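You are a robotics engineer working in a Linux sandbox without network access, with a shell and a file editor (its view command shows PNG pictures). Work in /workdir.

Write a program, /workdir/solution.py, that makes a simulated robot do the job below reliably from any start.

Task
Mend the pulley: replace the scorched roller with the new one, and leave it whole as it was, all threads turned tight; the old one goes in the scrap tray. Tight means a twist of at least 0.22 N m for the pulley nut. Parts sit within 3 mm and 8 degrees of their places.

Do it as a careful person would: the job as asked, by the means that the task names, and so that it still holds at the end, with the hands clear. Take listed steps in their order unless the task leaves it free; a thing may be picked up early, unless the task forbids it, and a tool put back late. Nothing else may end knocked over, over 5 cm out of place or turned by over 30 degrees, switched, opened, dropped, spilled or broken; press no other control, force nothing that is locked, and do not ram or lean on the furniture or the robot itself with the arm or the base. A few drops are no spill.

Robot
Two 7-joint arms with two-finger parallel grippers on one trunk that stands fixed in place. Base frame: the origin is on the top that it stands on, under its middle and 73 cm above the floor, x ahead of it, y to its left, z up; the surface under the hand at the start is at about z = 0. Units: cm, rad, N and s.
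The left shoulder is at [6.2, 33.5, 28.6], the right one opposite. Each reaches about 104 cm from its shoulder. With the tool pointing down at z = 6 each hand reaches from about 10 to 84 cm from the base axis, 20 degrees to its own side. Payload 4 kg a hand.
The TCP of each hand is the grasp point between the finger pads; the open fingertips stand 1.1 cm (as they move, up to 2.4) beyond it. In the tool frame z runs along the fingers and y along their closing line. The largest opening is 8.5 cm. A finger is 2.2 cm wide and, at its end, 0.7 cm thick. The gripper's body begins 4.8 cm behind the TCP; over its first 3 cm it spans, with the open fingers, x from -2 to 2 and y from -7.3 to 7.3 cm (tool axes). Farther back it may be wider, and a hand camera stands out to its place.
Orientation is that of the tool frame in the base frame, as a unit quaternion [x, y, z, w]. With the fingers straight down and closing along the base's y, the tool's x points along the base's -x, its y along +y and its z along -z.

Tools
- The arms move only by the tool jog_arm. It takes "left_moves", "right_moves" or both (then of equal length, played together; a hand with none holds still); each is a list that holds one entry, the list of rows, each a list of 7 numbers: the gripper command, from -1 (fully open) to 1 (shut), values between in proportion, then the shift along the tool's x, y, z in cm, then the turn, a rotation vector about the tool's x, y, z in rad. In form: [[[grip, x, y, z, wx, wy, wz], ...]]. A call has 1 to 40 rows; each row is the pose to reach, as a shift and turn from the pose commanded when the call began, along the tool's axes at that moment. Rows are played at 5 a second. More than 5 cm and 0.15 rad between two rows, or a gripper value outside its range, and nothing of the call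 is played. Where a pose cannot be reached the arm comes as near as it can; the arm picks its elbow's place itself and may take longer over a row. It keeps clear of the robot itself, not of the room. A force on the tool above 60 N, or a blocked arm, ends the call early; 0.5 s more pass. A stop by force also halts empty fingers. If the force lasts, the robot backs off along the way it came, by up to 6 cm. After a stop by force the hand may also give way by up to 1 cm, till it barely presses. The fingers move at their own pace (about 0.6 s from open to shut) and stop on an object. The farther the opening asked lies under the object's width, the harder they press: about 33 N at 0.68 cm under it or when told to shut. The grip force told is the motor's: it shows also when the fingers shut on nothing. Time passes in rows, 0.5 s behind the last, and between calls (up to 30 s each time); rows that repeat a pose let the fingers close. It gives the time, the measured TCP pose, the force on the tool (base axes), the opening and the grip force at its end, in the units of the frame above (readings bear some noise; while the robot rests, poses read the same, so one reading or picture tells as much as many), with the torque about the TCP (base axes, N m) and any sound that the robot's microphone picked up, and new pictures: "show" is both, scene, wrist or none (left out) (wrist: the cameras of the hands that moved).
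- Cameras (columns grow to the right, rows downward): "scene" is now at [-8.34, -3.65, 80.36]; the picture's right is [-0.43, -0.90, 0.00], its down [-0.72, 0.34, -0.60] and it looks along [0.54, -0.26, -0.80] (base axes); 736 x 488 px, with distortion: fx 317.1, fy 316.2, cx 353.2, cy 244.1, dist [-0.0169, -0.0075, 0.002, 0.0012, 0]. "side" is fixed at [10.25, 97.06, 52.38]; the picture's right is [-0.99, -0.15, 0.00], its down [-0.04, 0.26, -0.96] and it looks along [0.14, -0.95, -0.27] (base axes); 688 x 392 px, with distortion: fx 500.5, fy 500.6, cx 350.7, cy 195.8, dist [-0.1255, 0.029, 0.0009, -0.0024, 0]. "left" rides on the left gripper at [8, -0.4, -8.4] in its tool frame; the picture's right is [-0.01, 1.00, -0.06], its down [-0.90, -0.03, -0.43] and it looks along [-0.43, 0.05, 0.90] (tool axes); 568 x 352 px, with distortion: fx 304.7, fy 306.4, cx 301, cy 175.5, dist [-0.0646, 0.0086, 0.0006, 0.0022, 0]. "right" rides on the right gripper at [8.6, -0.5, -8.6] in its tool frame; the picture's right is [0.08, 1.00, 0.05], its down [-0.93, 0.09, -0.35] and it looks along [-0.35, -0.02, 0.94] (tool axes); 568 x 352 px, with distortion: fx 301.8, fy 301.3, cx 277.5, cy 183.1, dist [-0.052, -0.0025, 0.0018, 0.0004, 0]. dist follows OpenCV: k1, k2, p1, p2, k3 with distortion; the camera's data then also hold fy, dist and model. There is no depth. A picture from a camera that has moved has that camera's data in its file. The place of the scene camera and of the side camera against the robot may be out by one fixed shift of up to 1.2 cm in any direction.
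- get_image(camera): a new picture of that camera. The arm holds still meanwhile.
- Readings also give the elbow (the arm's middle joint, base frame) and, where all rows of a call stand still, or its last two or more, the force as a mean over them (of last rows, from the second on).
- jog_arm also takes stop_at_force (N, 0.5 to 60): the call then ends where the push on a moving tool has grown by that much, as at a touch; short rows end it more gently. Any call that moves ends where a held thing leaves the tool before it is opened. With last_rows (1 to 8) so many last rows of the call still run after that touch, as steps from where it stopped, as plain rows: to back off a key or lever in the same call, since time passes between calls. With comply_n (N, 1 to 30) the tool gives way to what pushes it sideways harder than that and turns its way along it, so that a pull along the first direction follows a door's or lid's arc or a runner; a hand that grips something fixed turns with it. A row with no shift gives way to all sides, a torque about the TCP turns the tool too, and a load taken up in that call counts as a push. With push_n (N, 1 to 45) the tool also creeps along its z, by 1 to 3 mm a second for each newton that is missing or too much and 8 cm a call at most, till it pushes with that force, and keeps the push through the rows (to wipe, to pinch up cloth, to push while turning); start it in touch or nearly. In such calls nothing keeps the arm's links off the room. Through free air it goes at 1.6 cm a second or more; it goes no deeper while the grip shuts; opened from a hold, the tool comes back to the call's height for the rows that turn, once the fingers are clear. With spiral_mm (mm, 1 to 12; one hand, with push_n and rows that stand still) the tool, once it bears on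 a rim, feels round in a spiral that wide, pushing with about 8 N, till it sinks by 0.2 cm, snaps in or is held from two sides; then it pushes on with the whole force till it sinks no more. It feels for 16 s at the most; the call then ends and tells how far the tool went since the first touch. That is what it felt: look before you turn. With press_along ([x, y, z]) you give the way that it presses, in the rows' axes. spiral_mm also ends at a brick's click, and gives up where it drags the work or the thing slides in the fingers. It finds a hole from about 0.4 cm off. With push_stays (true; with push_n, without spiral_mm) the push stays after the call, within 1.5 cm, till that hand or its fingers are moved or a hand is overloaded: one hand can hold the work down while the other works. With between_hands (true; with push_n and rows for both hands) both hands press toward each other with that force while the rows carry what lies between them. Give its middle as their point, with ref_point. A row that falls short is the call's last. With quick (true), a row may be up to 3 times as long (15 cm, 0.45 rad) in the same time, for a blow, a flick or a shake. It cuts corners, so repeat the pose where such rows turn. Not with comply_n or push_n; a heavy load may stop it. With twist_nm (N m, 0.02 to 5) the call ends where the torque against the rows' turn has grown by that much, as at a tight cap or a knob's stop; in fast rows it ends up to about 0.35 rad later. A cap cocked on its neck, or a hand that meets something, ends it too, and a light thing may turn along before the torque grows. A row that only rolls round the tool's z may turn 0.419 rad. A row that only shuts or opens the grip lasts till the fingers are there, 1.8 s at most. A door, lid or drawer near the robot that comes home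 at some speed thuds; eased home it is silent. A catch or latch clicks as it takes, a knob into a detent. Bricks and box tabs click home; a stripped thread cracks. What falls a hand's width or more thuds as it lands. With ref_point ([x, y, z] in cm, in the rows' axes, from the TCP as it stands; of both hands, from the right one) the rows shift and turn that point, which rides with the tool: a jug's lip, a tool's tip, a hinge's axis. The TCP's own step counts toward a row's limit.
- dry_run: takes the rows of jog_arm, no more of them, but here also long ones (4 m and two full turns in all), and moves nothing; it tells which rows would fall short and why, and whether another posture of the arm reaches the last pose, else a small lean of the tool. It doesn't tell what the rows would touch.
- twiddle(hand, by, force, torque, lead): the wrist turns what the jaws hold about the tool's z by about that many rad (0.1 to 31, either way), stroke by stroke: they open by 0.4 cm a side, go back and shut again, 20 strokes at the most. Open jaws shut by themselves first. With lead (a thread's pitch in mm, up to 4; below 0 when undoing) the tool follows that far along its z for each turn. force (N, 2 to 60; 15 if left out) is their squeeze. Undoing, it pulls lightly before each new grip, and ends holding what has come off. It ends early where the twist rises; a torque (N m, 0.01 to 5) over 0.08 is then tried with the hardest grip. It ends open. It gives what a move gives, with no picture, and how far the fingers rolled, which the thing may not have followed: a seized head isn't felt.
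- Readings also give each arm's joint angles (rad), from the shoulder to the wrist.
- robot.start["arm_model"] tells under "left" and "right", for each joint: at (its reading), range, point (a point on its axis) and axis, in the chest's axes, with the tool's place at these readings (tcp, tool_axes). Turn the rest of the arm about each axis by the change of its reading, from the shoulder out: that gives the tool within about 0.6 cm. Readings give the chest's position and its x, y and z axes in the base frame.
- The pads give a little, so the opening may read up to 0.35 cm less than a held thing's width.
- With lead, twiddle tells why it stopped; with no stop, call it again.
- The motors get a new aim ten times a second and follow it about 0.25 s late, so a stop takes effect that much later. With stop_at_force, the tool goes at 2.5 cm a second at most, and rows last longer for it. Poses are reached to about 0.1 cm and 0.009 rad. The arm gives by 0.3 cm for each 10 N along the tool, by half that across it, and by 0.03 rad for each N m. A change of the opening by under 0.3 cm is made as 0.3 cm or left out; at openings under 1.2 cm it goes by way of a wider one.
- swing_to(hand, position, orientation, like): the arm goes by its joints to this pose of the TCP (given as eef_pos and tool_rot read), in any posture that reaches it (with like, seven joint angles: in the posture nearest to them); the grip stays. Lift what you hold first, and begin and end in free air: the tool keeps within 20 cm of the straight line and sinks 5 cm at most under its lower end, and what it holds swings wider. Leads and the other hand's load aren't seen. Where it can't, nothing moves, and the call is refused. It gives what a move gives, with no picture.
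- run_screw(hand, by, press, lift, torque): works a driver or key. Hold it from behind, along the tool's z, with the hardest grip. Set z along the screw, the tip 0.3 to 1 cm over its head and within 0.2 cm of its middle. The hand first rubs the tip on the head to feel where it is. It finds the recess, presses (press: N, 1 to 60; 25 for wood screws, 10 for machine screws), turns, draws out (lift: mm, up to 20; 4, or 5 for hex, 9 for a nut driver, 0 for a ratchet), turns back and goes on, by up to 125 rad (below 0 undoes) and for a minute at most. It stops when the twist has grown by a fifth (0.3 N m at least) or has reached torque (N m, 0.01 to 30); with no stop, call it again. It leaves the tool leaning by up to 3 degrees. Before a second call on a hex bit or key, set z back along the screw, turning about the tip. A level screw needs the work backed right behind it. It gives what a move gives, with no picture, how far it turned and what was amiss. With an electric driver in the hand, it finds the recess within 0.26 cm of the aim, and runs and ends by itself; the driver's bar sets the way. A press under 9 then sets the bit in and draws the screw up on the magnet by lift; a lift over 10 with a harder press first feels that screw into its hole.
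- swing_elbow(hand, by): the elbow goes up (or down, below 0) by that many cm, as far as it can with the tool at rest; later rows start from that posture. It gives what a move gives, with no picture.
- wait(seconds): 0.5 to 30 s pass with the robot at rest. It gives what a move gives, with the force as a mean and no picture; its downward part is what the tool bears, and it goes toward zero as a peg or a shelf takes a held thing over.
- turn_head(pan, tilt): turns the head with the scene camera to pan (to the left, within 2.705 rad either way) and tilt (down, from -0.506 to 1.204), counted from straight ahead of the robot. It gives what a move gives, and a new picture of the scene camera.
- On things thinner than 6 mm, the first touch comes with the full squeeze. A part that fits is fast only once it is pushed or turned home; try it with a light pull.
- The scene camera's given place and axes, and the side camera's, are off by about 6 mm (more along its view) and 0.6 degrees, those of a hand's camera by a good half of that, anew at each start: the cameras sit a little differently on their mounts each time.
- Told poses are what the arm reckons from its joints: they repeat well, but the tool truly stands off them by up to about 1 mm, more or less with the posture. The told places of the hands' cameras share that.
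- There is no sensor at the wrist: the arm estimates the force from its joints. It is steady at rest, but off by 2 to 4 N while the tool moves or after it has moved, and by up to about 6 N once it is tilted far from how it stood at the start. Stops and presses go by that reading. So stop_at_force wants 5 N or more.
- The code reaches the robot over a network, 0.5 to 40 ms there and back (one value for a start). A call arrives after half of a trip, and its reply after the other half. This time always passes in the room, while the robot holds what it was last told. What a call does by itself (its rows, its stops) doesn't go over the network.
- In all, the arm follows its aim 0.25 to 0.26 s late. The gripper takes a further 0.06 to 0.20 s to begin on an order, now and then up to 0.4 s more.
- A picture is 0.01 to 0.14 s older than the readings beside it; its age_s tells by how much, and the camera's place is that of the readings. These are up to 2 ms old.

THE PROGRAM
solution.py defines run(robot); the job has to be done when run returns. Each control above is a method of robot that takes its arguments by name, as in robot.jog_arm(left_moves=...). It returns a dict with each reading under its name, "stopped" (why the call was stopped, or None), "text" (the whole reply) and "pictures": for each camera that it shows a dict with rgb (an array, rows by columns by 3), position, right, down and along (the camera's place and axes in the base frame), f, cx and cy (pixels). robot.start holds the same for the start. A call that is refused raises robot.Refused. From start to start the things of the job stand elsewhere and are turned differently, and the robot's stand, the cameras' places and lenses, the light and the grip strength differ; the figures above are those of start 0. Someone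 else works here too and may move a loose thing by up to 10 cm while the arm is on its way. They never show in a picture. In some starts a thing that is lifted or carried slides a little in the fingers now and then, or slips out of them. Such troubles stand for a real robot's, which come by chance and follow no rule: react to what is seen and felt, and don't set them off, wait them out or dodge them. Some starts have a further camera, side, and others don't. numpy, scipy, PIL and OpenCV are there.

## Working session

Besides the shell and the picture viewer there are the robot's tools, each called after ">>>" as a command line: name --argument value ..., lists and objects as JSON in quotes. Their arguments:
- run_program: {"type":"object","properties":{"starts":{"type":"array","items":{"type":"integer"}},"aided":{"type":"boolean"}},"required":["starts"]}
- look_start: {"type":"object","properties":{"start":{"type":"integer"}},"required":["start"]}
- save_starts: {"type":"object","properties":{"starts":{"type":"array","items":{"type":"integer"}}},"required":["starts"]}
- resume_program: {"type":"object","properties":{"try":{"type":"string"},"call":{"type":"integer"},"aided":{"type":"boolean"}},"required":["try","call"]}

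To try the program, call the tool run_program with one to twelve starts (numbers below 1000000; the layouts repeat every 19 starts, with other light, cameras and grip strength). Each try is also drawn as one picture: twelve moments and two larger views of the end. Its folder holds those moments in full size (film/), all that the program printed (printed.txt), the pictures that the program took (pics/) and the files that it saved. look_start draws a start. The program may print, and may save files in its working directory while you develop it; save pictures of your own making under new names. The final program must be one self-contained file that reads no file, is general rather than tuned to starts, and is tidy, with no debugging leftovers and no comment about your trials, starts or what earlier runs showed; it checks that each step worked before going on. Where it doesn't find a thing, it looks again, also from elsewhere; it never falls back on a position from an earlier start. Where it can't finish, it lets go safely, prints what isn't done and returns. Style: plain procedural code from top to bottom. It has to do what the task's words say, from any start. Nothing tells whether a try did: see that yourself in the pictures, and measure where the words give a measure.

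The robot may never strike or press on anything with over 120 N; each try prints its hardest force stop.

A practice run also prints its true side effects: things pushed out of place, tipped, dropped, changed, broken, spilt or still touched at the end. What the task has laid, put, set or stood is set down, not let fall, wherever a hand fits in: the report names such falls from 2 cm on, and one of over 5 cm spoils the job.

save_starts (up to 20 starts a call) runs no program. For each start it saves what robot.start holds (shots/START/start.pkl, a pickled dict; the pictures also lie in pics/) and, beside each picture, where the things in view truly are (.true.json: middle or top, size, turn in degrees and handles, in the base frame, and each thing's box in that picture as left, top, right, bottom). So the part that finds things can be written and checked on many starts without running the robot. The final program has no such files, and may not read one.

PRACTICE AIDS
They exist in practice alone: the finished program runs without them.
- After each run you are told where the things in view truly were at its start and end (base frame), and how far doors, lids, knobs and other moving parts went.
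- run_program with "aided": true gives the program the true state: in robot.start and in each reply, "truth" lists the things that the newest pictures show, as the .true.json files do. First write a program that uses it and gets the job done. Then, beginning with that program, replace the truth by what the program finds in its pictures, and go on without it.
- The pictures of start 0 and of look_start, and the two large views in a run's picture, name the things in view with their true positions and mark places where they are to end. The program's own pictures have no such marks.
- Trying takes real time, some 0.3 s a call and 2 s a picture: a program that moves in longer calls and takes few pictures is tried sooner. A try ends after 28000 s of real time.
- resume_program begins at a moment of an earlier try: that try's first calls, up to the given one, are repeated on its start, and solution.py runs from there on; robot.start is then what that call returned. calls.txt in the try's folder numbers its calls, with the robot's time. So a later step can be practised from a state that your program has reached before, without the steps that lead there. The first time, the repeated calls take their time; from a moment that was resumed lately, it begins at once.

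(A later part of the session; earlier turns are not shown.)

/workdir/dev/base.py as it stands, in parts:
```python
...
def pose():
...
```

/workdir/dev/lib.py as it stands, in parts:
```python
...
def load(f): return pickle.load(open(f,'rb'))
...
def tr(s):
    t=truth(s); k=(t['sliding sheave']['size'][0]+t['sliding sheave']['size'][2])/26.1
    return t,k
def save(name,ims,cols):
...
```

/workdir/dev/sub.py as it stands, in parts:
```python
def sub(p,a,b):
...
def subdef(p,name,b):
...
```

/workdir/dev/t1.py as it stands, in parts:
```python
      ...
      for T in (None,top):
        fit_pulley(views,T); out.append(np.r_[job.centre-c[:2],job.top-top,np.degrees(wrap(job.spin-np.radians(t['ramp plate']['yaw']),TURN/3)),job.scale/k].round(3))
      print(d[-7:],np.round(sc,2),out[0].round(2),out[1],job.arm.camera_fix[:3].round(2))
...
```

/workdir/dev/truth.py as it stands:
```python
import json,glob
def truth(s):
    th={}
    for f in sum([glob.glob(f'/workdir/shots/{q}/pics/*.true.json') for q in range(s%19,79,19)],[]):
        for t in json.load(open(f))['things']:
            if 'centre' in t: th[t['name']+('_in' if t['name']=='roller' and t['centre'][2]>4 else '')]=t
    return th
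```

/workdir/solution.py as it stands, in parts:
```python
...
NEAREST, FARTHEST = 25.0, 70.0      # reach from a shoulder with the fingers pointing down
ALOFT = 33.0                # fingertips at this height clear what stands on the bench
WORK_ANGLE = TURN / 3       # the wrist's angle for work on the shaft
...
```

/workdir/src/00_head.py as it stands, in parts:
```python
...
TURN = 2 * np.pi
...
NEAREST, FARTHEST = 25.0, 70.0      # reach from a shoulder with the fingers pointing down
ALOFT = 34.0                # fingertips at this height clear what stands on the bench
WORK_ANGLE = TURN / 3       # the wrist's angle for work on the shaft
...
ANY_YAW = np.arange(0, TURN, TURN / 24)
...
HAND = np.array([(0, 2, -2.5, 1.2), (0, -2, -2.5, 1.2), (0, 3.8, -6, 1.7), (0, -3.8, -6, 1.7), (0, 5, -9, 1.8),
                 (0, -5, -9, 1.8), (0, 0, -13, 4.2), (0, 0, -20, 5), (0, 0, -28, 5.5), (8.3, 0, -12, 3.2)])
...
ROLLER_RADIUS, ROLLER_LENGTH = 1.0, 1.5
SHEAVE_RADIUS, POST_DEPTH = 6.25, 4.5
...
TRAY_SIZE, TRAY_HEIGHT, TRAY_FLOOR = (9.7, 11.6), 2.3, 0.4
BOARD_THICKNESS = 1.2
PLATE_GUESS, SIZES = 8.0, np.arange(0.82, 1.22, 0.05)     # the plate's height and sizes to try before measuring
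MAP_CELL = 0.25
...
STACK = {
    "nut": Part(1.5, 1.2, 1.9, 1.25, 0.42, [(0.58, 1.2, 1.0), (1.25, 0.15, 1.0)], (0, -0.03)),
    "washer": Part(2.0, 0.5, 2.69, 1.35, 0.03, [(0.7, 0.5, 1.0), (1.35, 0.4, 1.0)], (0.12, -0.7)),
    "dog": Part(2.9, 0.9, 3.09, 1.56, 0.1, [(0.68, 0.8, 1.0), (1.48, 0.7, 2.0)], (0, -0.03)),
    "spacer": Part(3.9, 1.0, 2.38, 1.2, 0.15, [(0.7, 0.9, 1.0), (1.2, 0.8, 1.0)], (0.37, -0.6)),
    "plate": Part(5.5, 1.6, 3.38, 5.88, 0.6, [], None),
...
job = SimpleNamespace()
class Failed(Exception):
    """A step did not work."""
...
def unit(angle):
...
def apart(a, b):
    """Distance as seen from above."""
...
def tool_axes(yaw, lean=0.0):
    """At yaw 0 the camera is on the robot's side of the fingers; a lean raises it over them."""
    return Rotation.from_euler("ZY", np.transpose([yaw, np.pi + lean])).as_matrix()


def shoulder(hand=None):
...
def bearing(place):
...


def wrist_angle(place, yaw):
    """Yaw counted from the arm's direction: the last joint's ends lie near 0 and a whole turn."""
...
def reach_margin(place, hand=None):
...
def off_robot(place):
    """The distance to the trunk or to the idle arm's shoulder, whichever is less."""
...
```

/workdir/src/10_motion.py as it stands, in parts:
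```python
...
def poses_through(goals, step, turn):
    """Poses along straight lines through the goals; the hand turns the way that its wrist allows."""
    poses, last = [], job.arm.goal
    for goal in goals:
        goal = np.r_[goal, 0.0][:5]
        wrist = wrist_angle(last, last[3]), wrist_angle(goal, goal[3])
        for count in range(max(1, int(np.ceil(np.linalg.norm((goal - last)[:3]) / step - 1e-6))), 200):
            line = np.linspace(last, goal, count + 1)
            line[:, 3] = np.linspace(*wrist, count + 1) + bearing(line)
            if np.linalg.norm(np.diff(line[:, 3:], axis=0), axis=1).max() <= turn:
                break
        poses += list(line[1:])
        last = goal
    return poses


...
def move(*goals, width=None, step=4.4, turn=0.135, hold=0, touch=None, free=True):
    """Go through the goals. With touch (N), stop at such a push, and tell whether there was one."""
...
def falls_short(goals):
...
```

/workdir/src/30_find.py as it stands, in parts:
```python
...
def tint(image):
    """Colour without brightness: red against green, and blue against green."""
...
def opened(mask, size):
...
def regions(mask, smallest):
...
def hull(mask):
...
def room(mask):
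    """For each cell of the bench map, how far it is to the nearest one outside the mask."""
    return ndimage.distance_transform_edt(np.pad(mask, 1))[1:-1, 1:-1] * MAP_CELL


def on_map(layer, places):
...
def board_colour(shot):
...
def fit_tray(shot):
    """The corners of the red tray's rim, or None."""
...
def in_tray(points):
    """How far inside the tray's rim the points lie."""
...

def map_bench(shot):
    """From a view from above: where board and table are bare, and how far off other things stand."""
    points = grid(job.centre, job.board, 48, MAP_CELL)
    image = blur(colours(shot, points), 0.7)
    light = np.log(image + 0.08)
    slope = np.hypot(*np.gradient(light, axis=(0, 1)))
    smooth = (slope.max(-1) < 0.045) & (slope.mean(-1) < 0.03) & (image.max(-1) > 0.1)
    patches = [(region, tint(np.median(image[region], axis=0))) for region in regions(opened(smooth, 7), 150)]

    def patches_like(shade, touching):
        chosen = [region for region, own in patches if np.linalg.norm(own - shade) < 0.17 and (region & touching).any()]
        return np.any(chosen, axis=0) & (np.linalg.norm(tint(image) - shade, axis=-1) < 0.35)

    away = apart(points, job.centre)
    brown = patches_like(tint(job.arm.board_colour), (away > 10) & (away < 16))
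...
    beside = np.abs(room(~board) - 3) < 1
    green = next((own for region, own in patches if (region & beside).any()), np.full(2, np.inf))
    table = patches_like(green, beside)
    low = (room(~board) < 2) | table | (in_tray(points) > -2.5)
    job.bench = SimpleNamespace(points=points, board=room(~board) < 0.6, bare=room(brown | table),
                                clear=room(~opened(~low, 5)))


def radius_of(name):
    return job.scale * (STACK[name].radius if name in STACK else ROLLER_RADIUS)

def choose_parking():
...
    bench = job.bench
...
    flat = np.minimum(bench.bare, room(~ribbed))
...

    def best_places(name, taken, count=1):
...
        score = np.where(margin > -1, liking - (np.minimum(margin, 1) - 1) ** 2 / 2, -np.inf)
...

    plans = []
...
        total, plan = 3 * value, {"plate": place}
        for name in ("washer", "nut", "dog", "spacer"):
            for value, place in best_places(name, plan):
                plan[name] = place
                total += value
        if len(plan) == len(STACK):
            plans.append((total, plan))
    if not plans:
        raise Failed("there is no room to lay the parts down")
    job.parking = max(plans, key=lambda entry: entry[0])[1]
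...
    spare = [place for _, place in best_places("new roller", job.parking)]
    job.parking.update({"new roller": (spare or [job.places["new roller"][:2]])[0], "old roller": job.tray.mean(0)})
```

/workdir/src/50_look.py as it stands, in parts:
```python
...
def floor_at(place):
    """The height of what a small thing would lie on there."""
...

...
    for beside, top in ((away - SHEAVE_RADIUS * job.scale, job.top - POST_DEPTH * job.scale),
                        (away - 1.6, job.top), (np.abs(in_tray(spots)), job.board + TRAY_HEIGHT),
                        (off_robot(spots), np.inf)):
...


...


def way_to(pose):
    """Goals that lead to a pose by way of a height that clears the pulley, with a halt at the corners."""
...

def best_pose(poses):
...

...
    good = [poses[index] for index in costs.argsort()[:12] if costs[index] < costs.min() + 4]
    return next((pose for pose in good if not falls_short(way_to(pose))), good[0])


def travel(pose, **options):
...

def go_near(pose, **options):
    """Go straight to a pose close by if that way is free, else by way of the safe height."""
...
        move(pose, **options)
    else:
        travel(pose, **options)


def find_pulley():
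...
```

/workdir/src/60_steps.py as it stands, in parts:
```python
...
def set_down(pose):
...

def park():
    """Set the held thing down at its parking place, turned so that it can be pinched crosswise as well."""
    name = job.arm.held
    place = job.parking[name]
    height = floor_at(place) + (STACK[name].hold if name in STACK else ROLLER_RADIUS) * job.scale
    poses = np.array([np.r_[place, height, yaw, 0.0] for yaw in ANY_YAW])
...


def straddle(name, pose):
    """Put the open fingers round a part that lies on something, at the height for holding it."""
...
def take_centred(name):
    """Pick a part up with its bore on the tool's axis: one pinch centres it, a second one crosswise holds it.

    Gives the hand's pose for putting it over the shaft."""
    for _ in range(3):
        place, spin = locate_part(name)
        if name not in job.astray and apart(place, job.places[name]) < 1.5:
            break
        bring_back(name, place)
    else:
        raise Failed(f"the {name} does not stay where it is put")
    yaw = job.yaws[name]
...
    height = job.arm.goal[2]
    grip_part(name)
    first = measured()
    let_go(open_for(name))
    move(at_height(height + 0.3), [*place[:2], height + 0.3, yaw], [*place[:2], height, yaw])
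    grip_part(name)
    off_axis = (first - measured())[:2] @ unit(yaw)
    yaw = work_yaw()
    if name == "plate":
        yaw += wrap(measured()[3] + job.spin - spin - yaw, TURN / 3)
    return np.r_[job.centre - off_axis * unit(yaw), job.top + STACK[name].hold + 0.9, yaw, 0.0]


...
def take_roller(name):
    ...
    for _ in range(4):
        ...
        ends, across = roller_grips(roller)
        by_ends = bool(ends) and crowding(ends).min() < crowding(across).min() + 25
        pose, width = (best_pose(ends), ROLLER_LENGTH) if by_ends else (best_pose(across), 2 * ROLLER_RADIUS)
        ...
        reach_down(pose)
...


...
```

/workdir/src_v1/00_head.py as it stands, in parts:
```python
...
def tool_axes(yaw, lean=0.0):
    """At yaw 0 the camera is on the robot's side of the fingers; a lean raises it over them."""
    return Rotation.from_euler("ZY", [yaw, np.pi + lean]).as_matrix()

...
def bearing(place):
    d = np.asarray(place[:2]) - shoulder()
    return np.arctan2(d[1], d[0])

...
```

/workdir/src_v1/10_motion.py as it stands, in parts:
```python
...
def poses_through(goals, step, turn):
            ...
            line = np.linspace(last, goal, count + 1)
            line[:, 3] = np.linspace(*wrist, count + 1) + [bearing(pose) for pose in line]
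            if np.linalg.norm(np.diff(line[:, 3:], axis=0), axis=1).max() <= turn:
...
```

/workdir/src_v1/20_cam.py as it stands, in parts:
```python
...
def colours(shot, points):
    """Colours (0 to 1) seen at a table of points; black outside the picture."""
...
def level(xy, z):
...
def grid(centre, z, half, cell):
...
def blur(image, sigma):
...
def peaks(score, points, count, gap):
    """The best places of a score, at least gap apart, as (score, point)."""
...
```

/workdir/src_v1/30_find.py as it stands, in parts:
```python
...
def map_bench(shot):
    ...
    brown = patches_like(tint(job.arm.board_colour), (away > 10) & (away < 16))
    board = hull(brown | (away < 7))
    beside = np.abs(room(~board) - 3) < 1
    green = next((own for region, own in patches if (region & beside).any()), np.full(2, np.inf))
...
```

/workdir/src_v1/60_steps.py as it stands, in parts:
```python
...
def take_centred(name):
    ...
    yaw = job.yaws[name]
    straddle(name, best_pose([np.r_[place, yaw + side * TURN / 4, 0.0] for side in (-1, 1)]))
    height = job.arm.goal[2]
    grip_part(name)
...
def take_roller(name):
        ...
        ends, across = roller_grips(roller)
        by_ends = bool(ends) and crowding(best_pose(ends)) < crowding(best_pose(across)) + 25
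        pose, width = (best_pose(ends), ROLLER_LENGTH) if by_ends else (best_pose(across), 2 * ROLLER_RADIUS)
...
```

View /workdir/v/a.png

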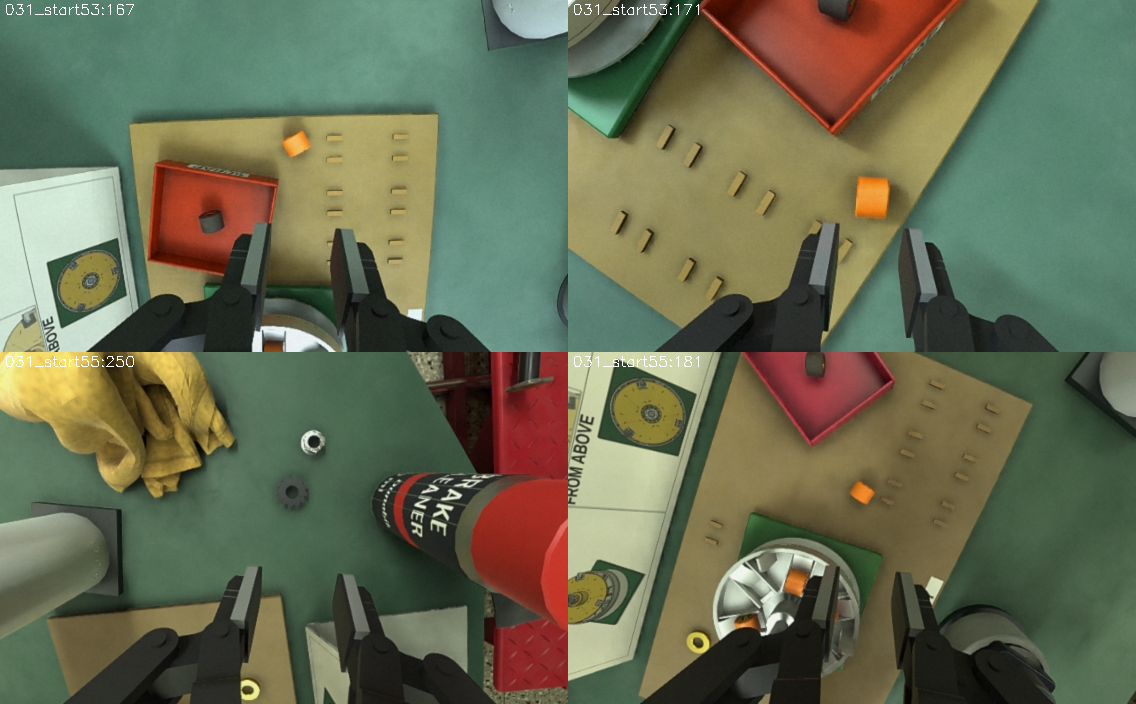

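```bash
cd /workdir && cat > /tmp/e.py <<'EOF'
exec(open('/workdir/dev/sub.py').read())
sub('00_head.py','''Rotation.from_euler("ZY", [yaw, np.pi + lean])''','''Rotation.from_euler("ZY", np.transpose([yaw, np.pi + lean]))''')
sub('00_head.py','''    d = np.asarray(place[:2]) - shoulder()
    return np.arctan2(d[1], d[0])''','''    offset = np.asarray(place)[..., :2] - shoulder()
    return np.arctan2(offset[..., 1], offset[..., 0])''')
sub('00_head.py','ALOFT = 33.0 ','ALOFT = 34.0 ')
sub('10_motion.py','''np.linspace(*wrist, count + 1) + [bearing(pose) for pose in line]''','''np.linspace(*wrist, count + 1) + bearing(line)''')
subdef('50_look.py','crowding','''
def crowding(poses):
    """A cost for each pose, which grows as the hand comes near things or the arm near its limits."""
    poses = np.reshape(poses, (-1, 5))
    axes, radii = tool_axes(poses[:, 3], poses[:, 4]), HAND[:, 3]
    spots = poses[:, None, :3] + HAND[:, :3] @ axes.transpose(0, 2, 1)
    away, heights = apart(spots, job.centre), spots[..., 2]
    costs = 0.3 * np.maximum(radii + 2 - on_map(job.bench.clear, spots), 0) ** 2
    costs *= np.interp(heights - radii, [22, ALOFT], [1, 0])
    for beside, top in ((away - SHEAVE_RADIUS * job.scale, job.top - POST_DEPTH * job.scale),
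                        (away - 1.6, job.top), (np.abs(in_tray(spots)), job.board + TRAY_HEIGHT),
                        (off_robot(spots), np.inf)):
        gaps = np.hypot(np.maximum(beside, 0), np.maximum(heights - top, 0)) - radii
        costs += 10 * np.maximum(1 - gaps, 0) ** 2
    beyond_reach = np.minimum(reach_margin(poses[:, :3] - 25 * axes[:, :, 2]), 0)
    near_stop = np.maximum(abs(wrist_angle(poses, poses[:, 3]) - np.pi) - 2.1, 0)
    return costs.sum(1) + beyond_reach ** 2 + 20 * near_stop ** 2


def pinch_crowding(poses, side):
    """The worst crowding on the quarter turn between two crosswise pinches."""
    return np.max([crowding(np.add(poses, [0, 0, 0, side * turn, 0])) for turn in np.linspace(0, TURN / 4, 5)], axis=0)
''')
subdef('50_look.py','best_pose','''
def best_pose(poses):
    """The pose that is least crowded, the way to it included, or one nearly as good if the arm cannot get there."""
    def cost(pose):
        way = crowding([job.arm.goal] + poses_through(way_to(pose), 4, 0.35))
        turn = wrist_angle(pose, pose[3]) - wrist_angle(job.arm.goal, job.arm.goal[3])
        return way[-1] + way.max() - max(way[0], way[-1]) + 0.3 * abs(turn) + abs(pose[4])

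    costs = np.array([cost(pose) for pose in poses])
    good = [poses[index] for index in costs.argsort()[:12] if costs[index] < costs.min() + 4]
    return next((pose for pose in good if not falls_short(way_to(pose))), good[0])
''')
subdef('50_look.py','go_near','''
def go_near(pose, **options):
    """Go straight to a pose close by if that way is free, else by way of the safe height."""
    way = crowding(poses_through([pose], 2, 0.3))
    if apart(pose, job.arm.goal) < 3 and way.max() < max(way[0], way[-1]) + 1:
        move(pose, **options)
    else:
        travel(pose, **options)
''')
subdef('30_find.py','choose_parking','''
def choose_parking():
    """A bare place within reach for each part, with room for the hand, and on the board if possible."""
    bench = job.bench
    ribbed = bench.board & ((bench.points[..., :2] - job.centre) @ (job.tray.mean(0) - job.centre) > 0)
    flat = np.minimum(bench.bare, room(~ribbed))
    usable = (flat > 2) & (reach_margin(bench.points) > 0) & (bench.points[..., 0] > 11)
    points = bench.points[::2, ::2][usable[::2, ::2]]
    clear = np.min([on_map(bench.clear, way) for way in np.linspace(job.centre, points[:, :2], 11)[6:]], axis=0)
    general = np.minimum.reduce([reach_margin(points) - 1, clear - 6.5, off_robot(points) - 11.5])
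    hemmed_in = np.min([pinch_crowding(level(level(points, yaw), 0), 1) for yaw in ANY_YAW[::2]], axis=0)
    liking = np.where(on_map(bench.board, points), 0.3, 0.05 * np.minimum(clear - 13, 0)) - 0.5 * hemmed_in
    liking += 0.03 * np.minimum(reach_margin(points), 10) - 0.01 * apart(points, job.centre)

    def best_places(name, taken, count=1):
        margin = on_map(flat if name in STACK else bench.bare, points) - max(radius_of(name) + 0.5, 3.0)
        margin = np.minimum.reduce([general, margin] + [apart(points, place) - radius_of(name) - radius_of(other) - 3
                                                        for other, place in taken.items()])
        score = np.where(margin > -1, liking - (np.minimum(margin, 1) - 1) ** 2 / 2, -np.inf)
        return [(value, place[:2]) for value, place in peaks(score, points, count, 1.5) if value > -6]

    plans = []
    for value, place in best_places("plate", {}, 30):
        total, plan = 3 * value, {"plate": place}
        for name in ("washer", "nut", "dog", "spacer"):
            for value, place in best_places(name, plan):
                plan[name] = place
                total += value
        if len(plan) == len(STACK):
            plans.append((total, plan))
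    if not plans:
        raise Failed("there is no room to lay the parts down")
    job.parking = max(plans, key=lambda entry: entry[0])[1]
    job.hem = {n: hemmed_in[apart(points, p).argmin()] for n, p in job.parking.items()}, max(p[0] for p in plans)  # DEV
    spare = [place for _, place in best_places("new roller", job.parking)]
    job.parking.update({"new roller": (spare or [job.places["new roller"][:2]])[0], "old roller": job.tray.mean(0)})
''')
sub('30_find.py','''    board = hull(brown | (away < 7))
''','''    shade, brightness = tint(image) - tint(job.arm.board_colour), image.max(-1) / job.arm.board_colour.max()
    alike = opened((np.linalg.norm(shade, axis=-1) < 0.2) & (brightness > 0.5), 3)
    board = hull(np.any([brown, away < 7] + [region for region in regions(alike, 150) if (region & brown).any()], axis=0))
''')
subdef('60_steps.py','park','''
def park():
    """Set the held thing down at its parking place, turned so that it can be pinched crosswise as well."""
    name = job.arm.held
    place = job.parking[name]
    height = floor_at(place) + (STACK[name].hold if name in STACK else ROLLER_RADIUS) * job.scale
    poses = np.array([np.r_[place, height, yaw, 0.0] for yaw in ANY_YAW])
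    costs = np.minimum(pinch_crowding(poses, -1), pinch_crowding(poses, 1))
    set_down(best_pose(poses[costs < costs.min() + 0.5]))
''')
sub('60_steps.py','''    straddle(name, best_pose([np.r_[place, yaw + side * TURN / 4, 0.0] for side in (-1, 1)]))
''','''    costs = {side: pinch_crowding(np.r_[place, yaw, 0.0], side) for side in (-1, 1)}
    straddle(name, best_pose([np.r_[place, yaw + side * TURN / 4, 0.0] for side in costs
                              if costs[side] < costs[-side] + 0.3]))
''')
sub('60_steps.py','''crowding(best_pose(ends)) < crowding(best_pose(across)) + 25''','''crowding(ends).min() < crowding(across).min() + 25''')
EOF
python /tmp/e.py
cat > dev/t7.py <<'EOF'
exec(open('dev/lib.py').read())
import time
ims=[]
for r in sys.argv[2:]:
    r,_,h=r.partition(':')
    d=glob.glob('runs/'+r)[0]; vars(job).update(load(d+'/job.pkl'))
    if h: job.arm.name='right'
    o=dict(load(sorted(glob.glob(d+'/p*find_pulley*'))[-1]),fix=job.arm.camera_fix)
    job.places={'new roller':np.zeros(3)}; job.astray=set(); job.parking={}; job.tray=fit_tray(o); map_bench(o)
    t=time.time()
    try: choose_parking()
    except Failed as e: print(r,e)
    b=job.bench
    tb=next((x for x in (o['truth'] or []) if x['name']=='pulley board'),None); err=''
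    if tb:
        a=np.radians(tb['yaw']); q=np.abs((b.points[...,:2]-tb['centre'][:2])@np.array([unit(a),unit(a+TURN/4)]).T)-np.array(tb['size'][:2])/2; q=q.max(-1)
        err='board miss %.1f over %.1f'%(-q[~b.board].min(),q[b.board].max())
    print(r,h,'%.1fs'%(time.time()-t),job.centre.round(),err,'tot %.1f'%job.hem[1],' '.join('%s(c%.0f r%.0f h%.1f)'%(n[:3],on_map(b.clear,p),apart(p,shoulder()),job.hem[0][n]) for n,p in job.parking.items() if n in STACK))
    im=(colours(o,b.points)*255).astype(np.uint8)
    for m,c in((b.board,(255,255,255)),(b.clear>7,(0,255,255)),(reach_margin(b.points)>1,(255,0,255)),(off_robot(b.points)>11.5,(255,0,0))):
        im[m^ndimage.binary_erosion(m)]=c
    for n,p in job.parking.items():
        i=np.rint((p-b.points[0,0,:2])/MAP_CELL).astype(int); cv2.circle(im,(int(i[1]),int(i[0])),int(radius_of(n)/MAP_CELL),(0,0,255),2 if n in STACK else 1)
    ims.append(im[::-1,::-1][70:310])
save('v/a.png',ims[:12],int(sys.argv[1]))
EOF
python dev/t7.py 3 031_start55 031_start55:r 031_start58 031_start58:r 031_start51 031_start51:r 031_start65 031_start65:r 031_start69 031_start69:r 031_start52 031_start52:r $(cd runs; ls -d 022* 023* 024* 029* 031*)
```

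```text
031_start55  0.4s [21.  6.] board miss 3.6 over 43.3 tot -9.4 pla(c7 r26 h2.5) was(c14 r63 h0.0) nut(c7 r26 h0.7) dog(c10 r67 h0.0) spa(c12 r69 h0.1)
031_start55 r 0.6s [21.  6.] board miss 3.6 over 43.3 tot -5.3 pla(c9 r32 h0.0) was(c10 r56 h0.0) nut(c11 r27 h0.0) dog(c6 r62 h2.6) spa(c6 r55 h3.1)
031_start58  1.0s [33. 20.] board miss -0.0 over 42.9 tot 0.3 pla(c11 r28 h0.2) was(c18 r51 h0.0) nut(c13 r49 h0.0) dog(c17 r57 h0.0) spa(c13 r58 h0.0)
031_start58 r 0.8s [33. 20.] board miss -0.0 over 42.9 tot -0.5 pla(c14 r42 h0.0) was(c16 r69 h0.0) nut(c18 r37 h0.0) dog(c13 r31 h0.0) spa(c12 r32 h0.0)
031_start51  0.8s [34. 13.] board miss 3.3 over 40.4 tot -1.6 pla(c10 r58 h0.1) was(c12 r29 h0.0) nut(c9 r32 h0.4) dog(c8 r35 h0.1) spa(c8 r29 h0.1)
031_start51 r 0.6s [34. 13.] board miss 3.3 over 40.4 tot -2.8 pla(c8 r26 h0.2) was(c15 r63 h0.0) nut(c14 r68 h0.0) dog(c15 r68 h0.0) spa(c8 r69 h0.1)
031_start65  0.3s [22. -1.] board miss -0.2 over 38.7 tot -5.0 pla(c10 r28 h0.0) was(c8 r26 h0.1) nut(c7 r26 h0.9) dog(c15 r25 h0.3) spa(c7 r68 h2.7)
031_start65 r 0.5s [22. -1.] board miss -0.2 over 38.7 tot 0.4 pla(c15 r53 h0.0) was(c9 r44 h0.0) nut(c8 r50 h0.3) dog(c7 r60 h0.4) spa(c7 r65 h0.7)
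031_start69  0.6s [27.  1.] board miss 1.8 over 41.7 tot -0.5 pla(c12 r28 h0.0) was(c11 r27 h0.0) nut(c15 r64 h0.0) dog(c9 r28 h0.0) spa(c7 r32 h0.0)
031_start69 r 0.6s [27.  1.] board miss 1.8 over 41.7 tot 1.3 pla(c11 r56 h0.0) was(c13 r48 h0.0) nut(c12 r43 h0.0) dog(c10 r37 h0.0) spa(c8 r42 h0.0)
031_start52  1.2s [37. 12.] board miss 3.8 over 39.1 tot 1.3 pla(c13 r55 h0.0) was(c14 r35 h0.0) nut(c14 r35 h0.0) dog(c19 r28 h0.0) spa(c8 r41 h0.2)
031_start52 r 0.6s [37. 12.] board miss 3.8 over 39.1 tot 0.5 pla(c9 r46 h0.0) was(c18 r62 h0.0) nut(c18 r67 h0.0) dog(c11 r67 h0.1) spa(c14 r68 h0.0)
022_start23  0.6s [31.  1.] board miss 3.2 over 38.4 tot 1.5 pla(c10 r37 h0.0) was(c20 r30 h0.0) nut(c15 r28 h0.0) dog(c17 r26 h0.0) spa(c12 r64 h0.0)
022_start31  0.5s [27.  1.] board miss 2.4 over 41.7 tot -0.8 pla(c8 r31 h0.1) was(c9 r32 h0.0) nut(c16 r27 h0.0) dog(c8 r29 h0.1) spa(c11 r26 h0.0)
023_start1  0.9s [33. 20.] board miss -0.2 over 42.8 tot -0.2 pla(c11 r28 h0.2) was(c13 r51 h0.0) nut(c12 r58 h0.0) dog(c11 r49 h0.0) spa(c9 r57 h0.1)
023_start2  0.6s [26.  3.] board miss -0.0 over 41.9 tot -0.6 pla(c10 r27 h0.0) was(c16 r62 h0.0) nut(c11 r63 h0.0) dog(c15 r68 h0.0) spa(c8 r28 h0.0)
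023_start3  0.7s [37.  2.] board miss -0.0 over 35.7 tot 0.1 pla(c12 r68 h0.0) was(c15 r38 h0.0) nut(c19 r32 h0.0) dog(c9 r42 h0.6) spa(c17 r33 h0.0)
023_start5  0.6s [35. -7.] board miss 3.6 over 39.9 tot 1.1 pla(c17 r38 h0.0) was(c17 r36 h0.0) nut(c11 r46 h0.0) dog(c8 r36 h0.0) spa(c18 r30 h0.0)
024_start10  0.3s [29.  0.] board miss 2.5 over 41.5 tot -4.2 pla(c16 r69 h0.0) was(c9 r31 h0.0) nut(c13 r26 h0.0) dog(c12 r26 h0.0) spa(c7 r27 h1.6)
024_start11  0.6s [34.  2.] board miss 1.4 over 45.6 tot -0.2 pla(c17 r30 h0.0) was(c10 r41 h0.5) nut(c7 r39 h0.7) dog(c9 r30 h0.0) spa(c8 r27 h0.1)
024_start13  0.6s [34. 13.] board miss 3.2 over 40.5 tot -4.2 pla(c8 r60 h1.5) was(c12 r30 h0.0) nut(c10 r31 h0.0) dog(c8 r31 h0.1) spa(c15 r26 h0.0)
024_start14  1.0s [38. 12.] board miss 0.5 over 39.2 tot 1.2 pla(c14 r54 h0.0) was(c13 r36 h0.0) nut(c10 r34 h0.0) dog(c20 r29 h0.0) spa(c16 r28 h0.0)
024_start6  0.4s [24. -5.] board miss 0.3 over 44.3 tot -0.5 pla(c11 r36 h0.0) was(c10 r29 h0.0) nut(c14 r27 h0.0) dog(c15 r26 h0.0) spa(c7 r31 h0.6)
024_start7  0.5s [34. -1.] board miss -0.2 over 35.2 tot 1.8 pla(c10 r38 h0.0) was(c14 r32 h0.0) nut(c8 r31 h0.0) dog(c15 r28 h0.0) spa(c9 r27 h0.0)
024_start8  0.3s [22. -1.] board miss 3.3 over 38.6 tot -7.1 pla(c10 r28 h0.0) was(c9 r26 h0.8) nut(c17 r25 h0.1) dog(c8 r28 h2.4) spa(c6 r37 h3.9)
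024_start9  0.8s [35.  4.] board miss 5.3 over 41.8 tot 0.1 pla(c9 r41 h0.5) was(c19 r32 h0.0) nut(c15 r28 h0.0) dog(c18 r26 h0.0) spa(c9 r32 h0.0)
029_start14  1.0s [38. 12.] board miss 0.5 over 39.3 tot 1.2 pla(c14 r54 h0.0) was(c13 r35 h0.0) nut(c10 r34 h0.0) dog(c20 r29 h0.0) spa(c16 r28 h0.0)
029_start15  0.7s [37. -2.] board miss 1.3 over 42.0 tot 2.1 pla(c11 r43 h0.0) was(c22 r35 h0.0) nut(c18 r32 h0.0) dog(c19 r33 h0.2) spa(c20 r29 h0.0)
029_start16  0.7s [36.  4.] board miss 0.1 over 35.3 tot 1.6 pla(c12 r38 h0.0) was(c12 r30 h0.0) nut(c12 r27 h0.0) dog(c14 r62 h0.0) spa(c19 r65 h0.0)
029_start17  0.4s [21.  6.] board miss 3.6 over 43.3 tot -11.2 pla(c7 r26 h3.2) was(c14 r63 h0.0) nut(c10 r67 h0.0) dog(c7 r26 h0.7) spa(c11 r69 h0.4)
029_start18  0.4s [29.  1.] board miss -0.3 over 36.4 tot -2.2 pla(c9 r33 h0.0) was(c13 r27 h0.0) nut(c15 r26 h0.0) dog(c8 r27 h0.0) spa(c7 r69 h1.1)
029_start19  0.4s [28. -5.] board miss -0.3 over 42.9 tot -1.0 pla(c18 r30 h0.0) was(c10 r40 h0.3) nut(c11 r36 h0.0) dog(c8 r34 h0.3) spa(c8 r28 h0.0)
029_start22  0.6s [37.  1.] board miss -0.1 over 35.8 tot 0.2 pla(c13 r39 h0.0) was(c8 r31 h0.0) nut(c9 r28 h0.0) dog(c13 r66 h0.0) spa(c8 r37 h0.0)
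029_start42  0.5s [31.  1.] board miss 3.0 over 38.5 tot 1.6 pla(c11 r37 h0.0) was(c17 r30 h0.0) nut(c10 r27 h0.0) dog(c17 r26 h0.0) spa(c11 r65 h0.0)
029_start50  0.5s [26.  1.] board miss 1.6 over 41.8 tot -1.0 pla(c8 r29 h0.0) was(c9 r33 h0.0) nut(c15 r27 h0.0) dog(c10 r27 h0.0) spa(c11 r26 h0.0)
029_start8  0.3s [22. -1.] board miss 3.3 over 38.6 tot -6.3 pla(c10 r28 h0.0) was(c7 r27 h0.5) nut(c9 r26 h0.8) dog(c18 r25 h0.1) spa(c6 r37 h4.1)
031_start51  0.8s [34. 13.] board miss 3.3 over 40.4 tot -1.6 pla(c10 r58 h0.1) was(c12 r29 h0.0) nut(c9 r32 h0.4) dog(c8 r35 h0.1) spa(c8 r29 h0.1)
031_start52  1.2s [37. 12.] board miss 3.8 over 39.1 tot 1.3 pla(c13 r55 h0.0) was(c14 r35 h0.0) nut(c14 r35 h0.0) dog(c19 r28 h0.0) spa(c8 r41 h0.2)
031_start53  0.7s [37. -2.] board miss -0.2 over 42.0 tot 1.8 pla(c10 r44 h0.1) was(c19 r35 h0.0) nut(c12 r32 h0.0) dog(c17 r32 h0.0) spa(c13 r28 h0.0)
031_start54  0.7s [36.  4.] board miss 0.0 over 35.4 tot 1.3 pla(c15 r29 h0.0) was(c10 r41 h0.1) nut(c12 r37 h0.1) dog(c14 r61 h0.0) spa(c18 r65 h0.0)
031_start55  0.4s [21.  6.] board miss 3.6 over 43.3 tot -9.4 pla(c7 r26 h2.5) was(c14 r63 h0.0) nut(c7 r26 h0.7) dog(c10 r67 h0.0) spa(c12 r69 h0.1)
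031_start58  1.1s [33. 20.] board miss -0.0 over 42.9 tot 0.3 pla(c11 r28 h0.2) was(c18 r51 h0.0) nut(c13 r49 h0.0) dog(c17 r57 h0.0) spa(c13 r58 h0.0)
031_start60  0.8s [38.  1.] board miss 0.0 over 35.9 tot 0.5 pla(c14 r67 h0.0) was(c18 r35 h0.0) nut(c10 r43 h0.1) dog(c20 r30 h0.0) spa(c17 r29 h0.0)
031_start63  0.6s [24. -5.] board miss -0.0 over 44.3 tot -0.4 pla(c16 r27 h0.0) was(c9 r37 h0.8) nut(c9 r29 h0.0) dog(c10 r33 h0.6) spa(c7 r33 h0.4)
031_start65  0.3s [22. -1.] board miss -0.2 over 38.7 tot -5.0 pla(c10 r28 h0.0) was(c8 r26 h0.1) nut(c7 r26 h0.9) dog(c15 r25 h0.3) spa(c7 r68 h2.7)
031_start69  0.6s [27.  1.] board miss 1.8 over 41.7 tot -0.5 pla(c12 r28 h0.0) was(c11 r27 h0.0) nut(c15 r64 h0.0) dog(c9 r28 h0.0) spa(c7 r32 h0.0)
```

View /workdir/v/a.png

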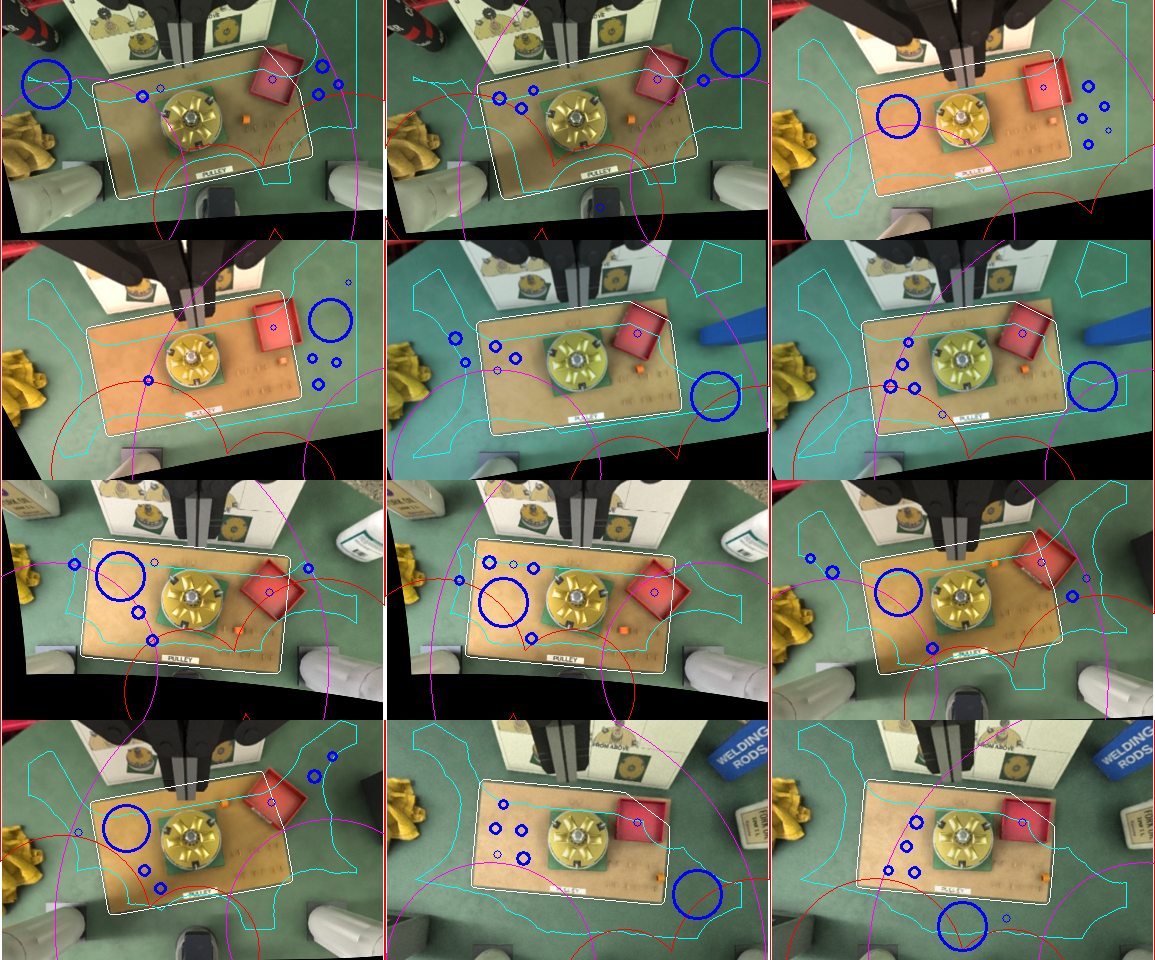

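```bash
cd /workdir && cat > /tmp/c.py <<'EOF'
exec(open('dev/lib.py').read())
import json
best={}
for f in glob.glob('shots/*/pics/*.true.json'):
    t=json.load(open(f)); t=t if isinstance(t,list) else t.get('things',t)
    for x in t:
        if x.get('size') and max(x['size'])>12 and 'box' in x and x['name'] not in('pulley board','sliding sheave','ramp plate'):
            b=x['box']; a=(b[2]-b[0])*(b[3]-b[1])
            if ('scene' in f or 'side' in f) and a>best.get(x['name'],(0,))[0]: best[x['name']]=(a,f,b,x['size'])
ims=[]
for n,(a,f,b,s) in best.items():
    im=cv2.imread(f.replace('.true.json','.png'))[...,::-1]; b=np.maximum(np.array(b,int),0); im=cv2.resize(im[b[1]:b[3],b[0]:b[2]],(120,200)); ims.append(im); print(n,s)
save('v/a.png',ims,9)
EOF
python /tmp/c.py || head -c 600 shots/0/pics/000_scene.true.json
```

```text
pulley leaflet [41.7, 19.1, 26.3]
fork oil bottle [10.4, 5.6, 21.8]
degreaser spray [11.1, 5.8, 27.0]
workshop manual [4.2, 18.0, 25.0]
brake cleaner can [6.2, 6.2, 20.5]
heat paint can [6.2, 6.2, 20.5]
welding rod box [8.4, 4.4, 17.5]
engine oil bottle [16.1, 8.7, 33.8]
```

View /workdir/v/a.png

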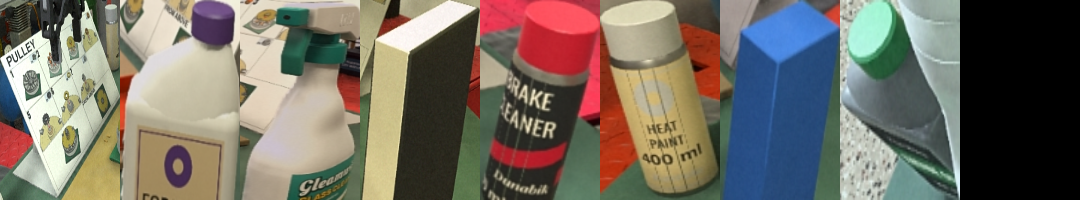

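```bash
cd /workdir && cat > /tmp/e.py <<'EOF'
exec(open('/workdir/dev/sub.py').read())
subdef('30_find.py','hull','')
subdef('30_find.py','in_tray','''
def inside(corners, points):
    """How far inside a rectangle the points lie."""
    middle, sides = corners.mean(0), np.diff(corners[:3], axis=0)
    lengths = np.linalg.norm(sides, axis=1)
    return (lengths / 2 - np.abs((np.asarray(points)[..., :2] - middle) @ sides.T) / lengths).min(-1)


def in_tray(points):
    return inside(job.tray, points)
''')
subdef('30_find.py','map_bench','''
def map_bench(shot):
    """From a view from above: where board and table are bare, and how far off the yellow cloth and tall things are."""
    points = grid(job.centre, job.board, 52, MAP_CELL)
    image = blur(colours(shot, points), 0.7)
    tints, board_tint = tint(image), tint(job.arm.board_colour)
    slope = np.hypot(*np.gradient(np.log(image + 0.08), axis=(0, 1)))
    smooth = (slope.max(-1) < 0.045) & (slope.mean(-1) < 0.03) & (image.max(-1) > 0.1)
    patches = [(region, np.median(tints[region], axis=0)) for region in regions(opened(smooth, 7), 150)]

    def patches_like(shade, touching):
        chosen = [region for region, own in patches if np.linalg.norm(own - shade) < 0.17 and (region & touching).any()]
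        return np.any(chosen, axis=0) & (np.linalg.norm(tints - shade, axis=-1) < 0.35)

    away = apart(points, job.centre)
    brown = patches_like(board_tint, (away > 10) & (away < 16))
    alike = (np.linalg.norm(tints - board_tint, axis=-1) < 0.2) & (image.max(-1) > job.arm.board_colour.max() / 2)
    board = np.any([brown, away < 7] + [area for area in regions(opened(alike, 3), 150) if (area & brown).any()], axis=0)
    on_board = inside(cv2.boxPoints(cv2.minAreaRect(points[board][:, :2].astype(np.float32))), points)
    beside = np.abs(on_board + 3) < 1
    table = patches_like(next((own for region, own in patches if (region & beside).any()), np.inf), beside)
    yellow = (tints[..., 1] < -0.7) & (np.abs(tints[..., 0] - 0.25) < 0.25) & (on_board < -8)
    cloth = np.zeros_like(yellow) | np.any(regions(opened(yellow, 3), 1200)[:1], axis=0)
    low = (on_board > -2) | table | (in_tray(points) > -2.5) | (room(~cloth) < 2)
    job.bench = SimpleNamespace(points=points, board=on_board > -0.6, bare=room(brown | table),
                                clear=room(~opened(~low, 5)), off_cloth=room(~cloth))
''')
sub('30_find.py','''    ribbed = bench.board & ((bench.points[..., :2] - job.centre) @ (job.tray.mean(0) - job.centre) > 0)
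''','''    offsets = bench.points[..., :2] - job.centre
    ribbed = bench.board & (offsets @ (job.tray.mean(0) - job.centre) > 0) & (offsets[..., 0] < 3)
''')
sub('50_look.py','''                        (off_robot(spots), np.inf)):''','''                        (on_map(job.bench.off_cloth, spots), job.board + CLOTH_HEIGHT), (off_robot(spots), np.inf)):''')
sub('00_head.py','BOARD_THICKNESS = 1.2','BOARD_THICKNESS, CLOTH_HEIGHT = 1.2, 5.5')
sub('30_find.py','''    return ndimage.distance_transform_edt(np.pad(mask, 1))[1:-1, 1:-1] * MAP_CELL''','''    return ndimage.distance_transform_edt(np.pad(mask, 1))[1:-1, 1:-1] * MAP_CELL''')
EOF
python /tmp/e.py; sed -i 's/(b.clear>7,(0,255,255)),/(b.clear>7,(0,255,255)),(b.off_cloth>0,(0,0,0)),/; s/\[70:310\]/[90:320]/' dev/t7.py
python dev/t7.py 3 031_start55 029_start17 031_start65 024_start8 031_start69 024_start10 029_start18 031_start51 024_start13 031_start60 031_start52 023_start2 031_start58 022_start23 023_start5 024_start9 031_start53 031_start54 031_start63
```

```text
031_start55  0.5s [21.  6.] board miss -0.5 over 0.9 tot -3.3 pla(c16 r67 h0.0) was(c8 r45 h0.3) nut(c7 r26 h0.7) dog(c12 r68 h0.0) spa(c7 r28 h1.6)
029_start17  0.5s [21.  6.] board miss -0.3 over 0.9 tot -4.0 pla(c17 r67 h0.0) was(c7 r45 h0.8) nut(c12 r68 h0.0) dog(c7 r26 h0.7) spa(c7 r26 h1.8)
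031_start65  0.3s [22. -1.] board miss -0.4 over 0.8 tot -4.9 pla(c11 r28 h0.0) was(c8 r26 h0.1) nut(c7 r26 h0.7) dog(c15 r25 h0.3) spa(c7 r68 h2.7)
024_start8  0.3s [22. -1.] board miss -0.7 over 0.9 tot -5.6 pla(c10 r30 h0.0) was(c9 r27 h1.0) nut(c9 r26 h0.8) dog(c10 r26 h0.9) spa(c8 r68 h2.7)
031_start69  0.7s [27.  1.] board miss -0.4 over 0.7 tot -0.4 pla(c12 r28 h0.0) was(c11 r27 h0.0) nut(c15 r64 h0.0) dog(c9 r33 h0.0) spa(c11 r27 h0.0)
024_start10  0.4s [29.  0.] board miss -0.4 over 0.7 tot -3.9 pla(c16 r69 h0.0) was(c9 r31 h0.0) nut(c14 r26 h0.0) dog(c7 r27 h1.6) spa(c12 r26 h0.0)
029_start18  0.5s [29.  1.] board miss -0.5 over 0.8 tot -0.8 pla(c9 r33 h0.0) was(c13 r27 h0.0) nut(c16 r26 h0.0) dog(c10 r32 h0.0) spa(c9 r28 h0.0)
031_start51  0.9s [34. 13.] board miss -0.3 over 0.8 tot -1.2 pla(c10 r58 h0.1) was(c12 r30 h0.0) nut(c14 r31 h0.0) dog(c16 r38 h0.0) spa(c10 r36 h0.0)
024_start13  0.7s [34. 13.] board miss -0.6 over 0.8 tot -4.2 pla(c8 r60 h1.5) was(c12 r30 h0.0) nut(c10 r31 h0.0) dog(c8 r31 h0.1) spa(c15 r26 h0.0)
031_start60  0.9s [38.  1.] board miss -0.2 over 0.7 tot 0.5 pla(c14 r67 h0.0) was(c18 r35 h0.0) nut(c10 r43 h0.1) dog(c20 r30 h0.0) spa(c17 r29 h0.0)
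031_start52  1.3s [37. 12.] board miss -0.7 over 0.9 tot 1.3 pla(c13 r55 h0.0) was(c14 r35 h0.0) nut(c14 r35 h0.0) dog(c19 r28 h0.0) spa(c8 r41 h0.2)
023_start2  0.7s [26.  3.] board miss -0.3 over 0.7 tot -0.5 pla(c10 r27 h0.0) was(c16 r62 h0.0) nut(c11 r63 h0.0) dog(c17 r68 h0.0) spa(c9 r34 h0.0)
031_start58  1.3s [33. 20.] board miss -0.4 over 0.7 tot 0.7 pla(c11 r28 h0.2) was(c9 r42 h0.0) nut(c19 r51 h0.0) dog(c19 r56 h0.0) spa(c13 r49 h0.0)
022_start23  0.7s [31.  1.] board miss -0.4 over 0.7 tot 1.6 pla(c10 r37 h0.0) was(c20 r30 h0.0) nut(c15 r28 h0.0) dog(c19 r26 h0.0) spa(c13 r31 h0.0)
023_start5  0.7s [35. -7.] board miss -0.3 over 0.7 tot 1.3 pla(c17 r38 h0.0) was(c17 r36 h0.0) nut(c11 r46 h0.0) dog(c12 r32 h0.0) spa(c18 r30 h0.0)
024_start9  0.8s [35.  4.] board miss -0.5 over 0.8 tot 0.1 pla(c9 r41 h0.5) was(c19 r32 h0.0) nut(c15 r28 h0.0) dog(c18 r26 h0.0) spa(c9 r32 h0.0)
031_start53  0.8s [37. -2.] board miss -0.4 over 0.8 tot 1.8 pla(c10 r44 h0.1) was(c19 r35 h0.0) nut(c12 r32 h0.0) dog(c17 r32 h0.0) spa(c13 r28 h0.0)
031_start54  0.8s [36.  4.] board miss -0.2 over 0.6 tot 1.3 pla(c15 r29 h0.0) was(c10 r41 h0.1) nut(c12 r37 h0.0) dog(c14 r61 h0.0) spa(c18 r65 h0.0)
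031_start63  0.6s [24. -5.] board miss -0.3 over 0.7 tot -0.1 pla(c16 r27 h0.0) was(c9 r37 h0.8) nut(c9 r29 h0.0) dog(c10 r33 h0.5) spa(c8 r37 h0.1)
```

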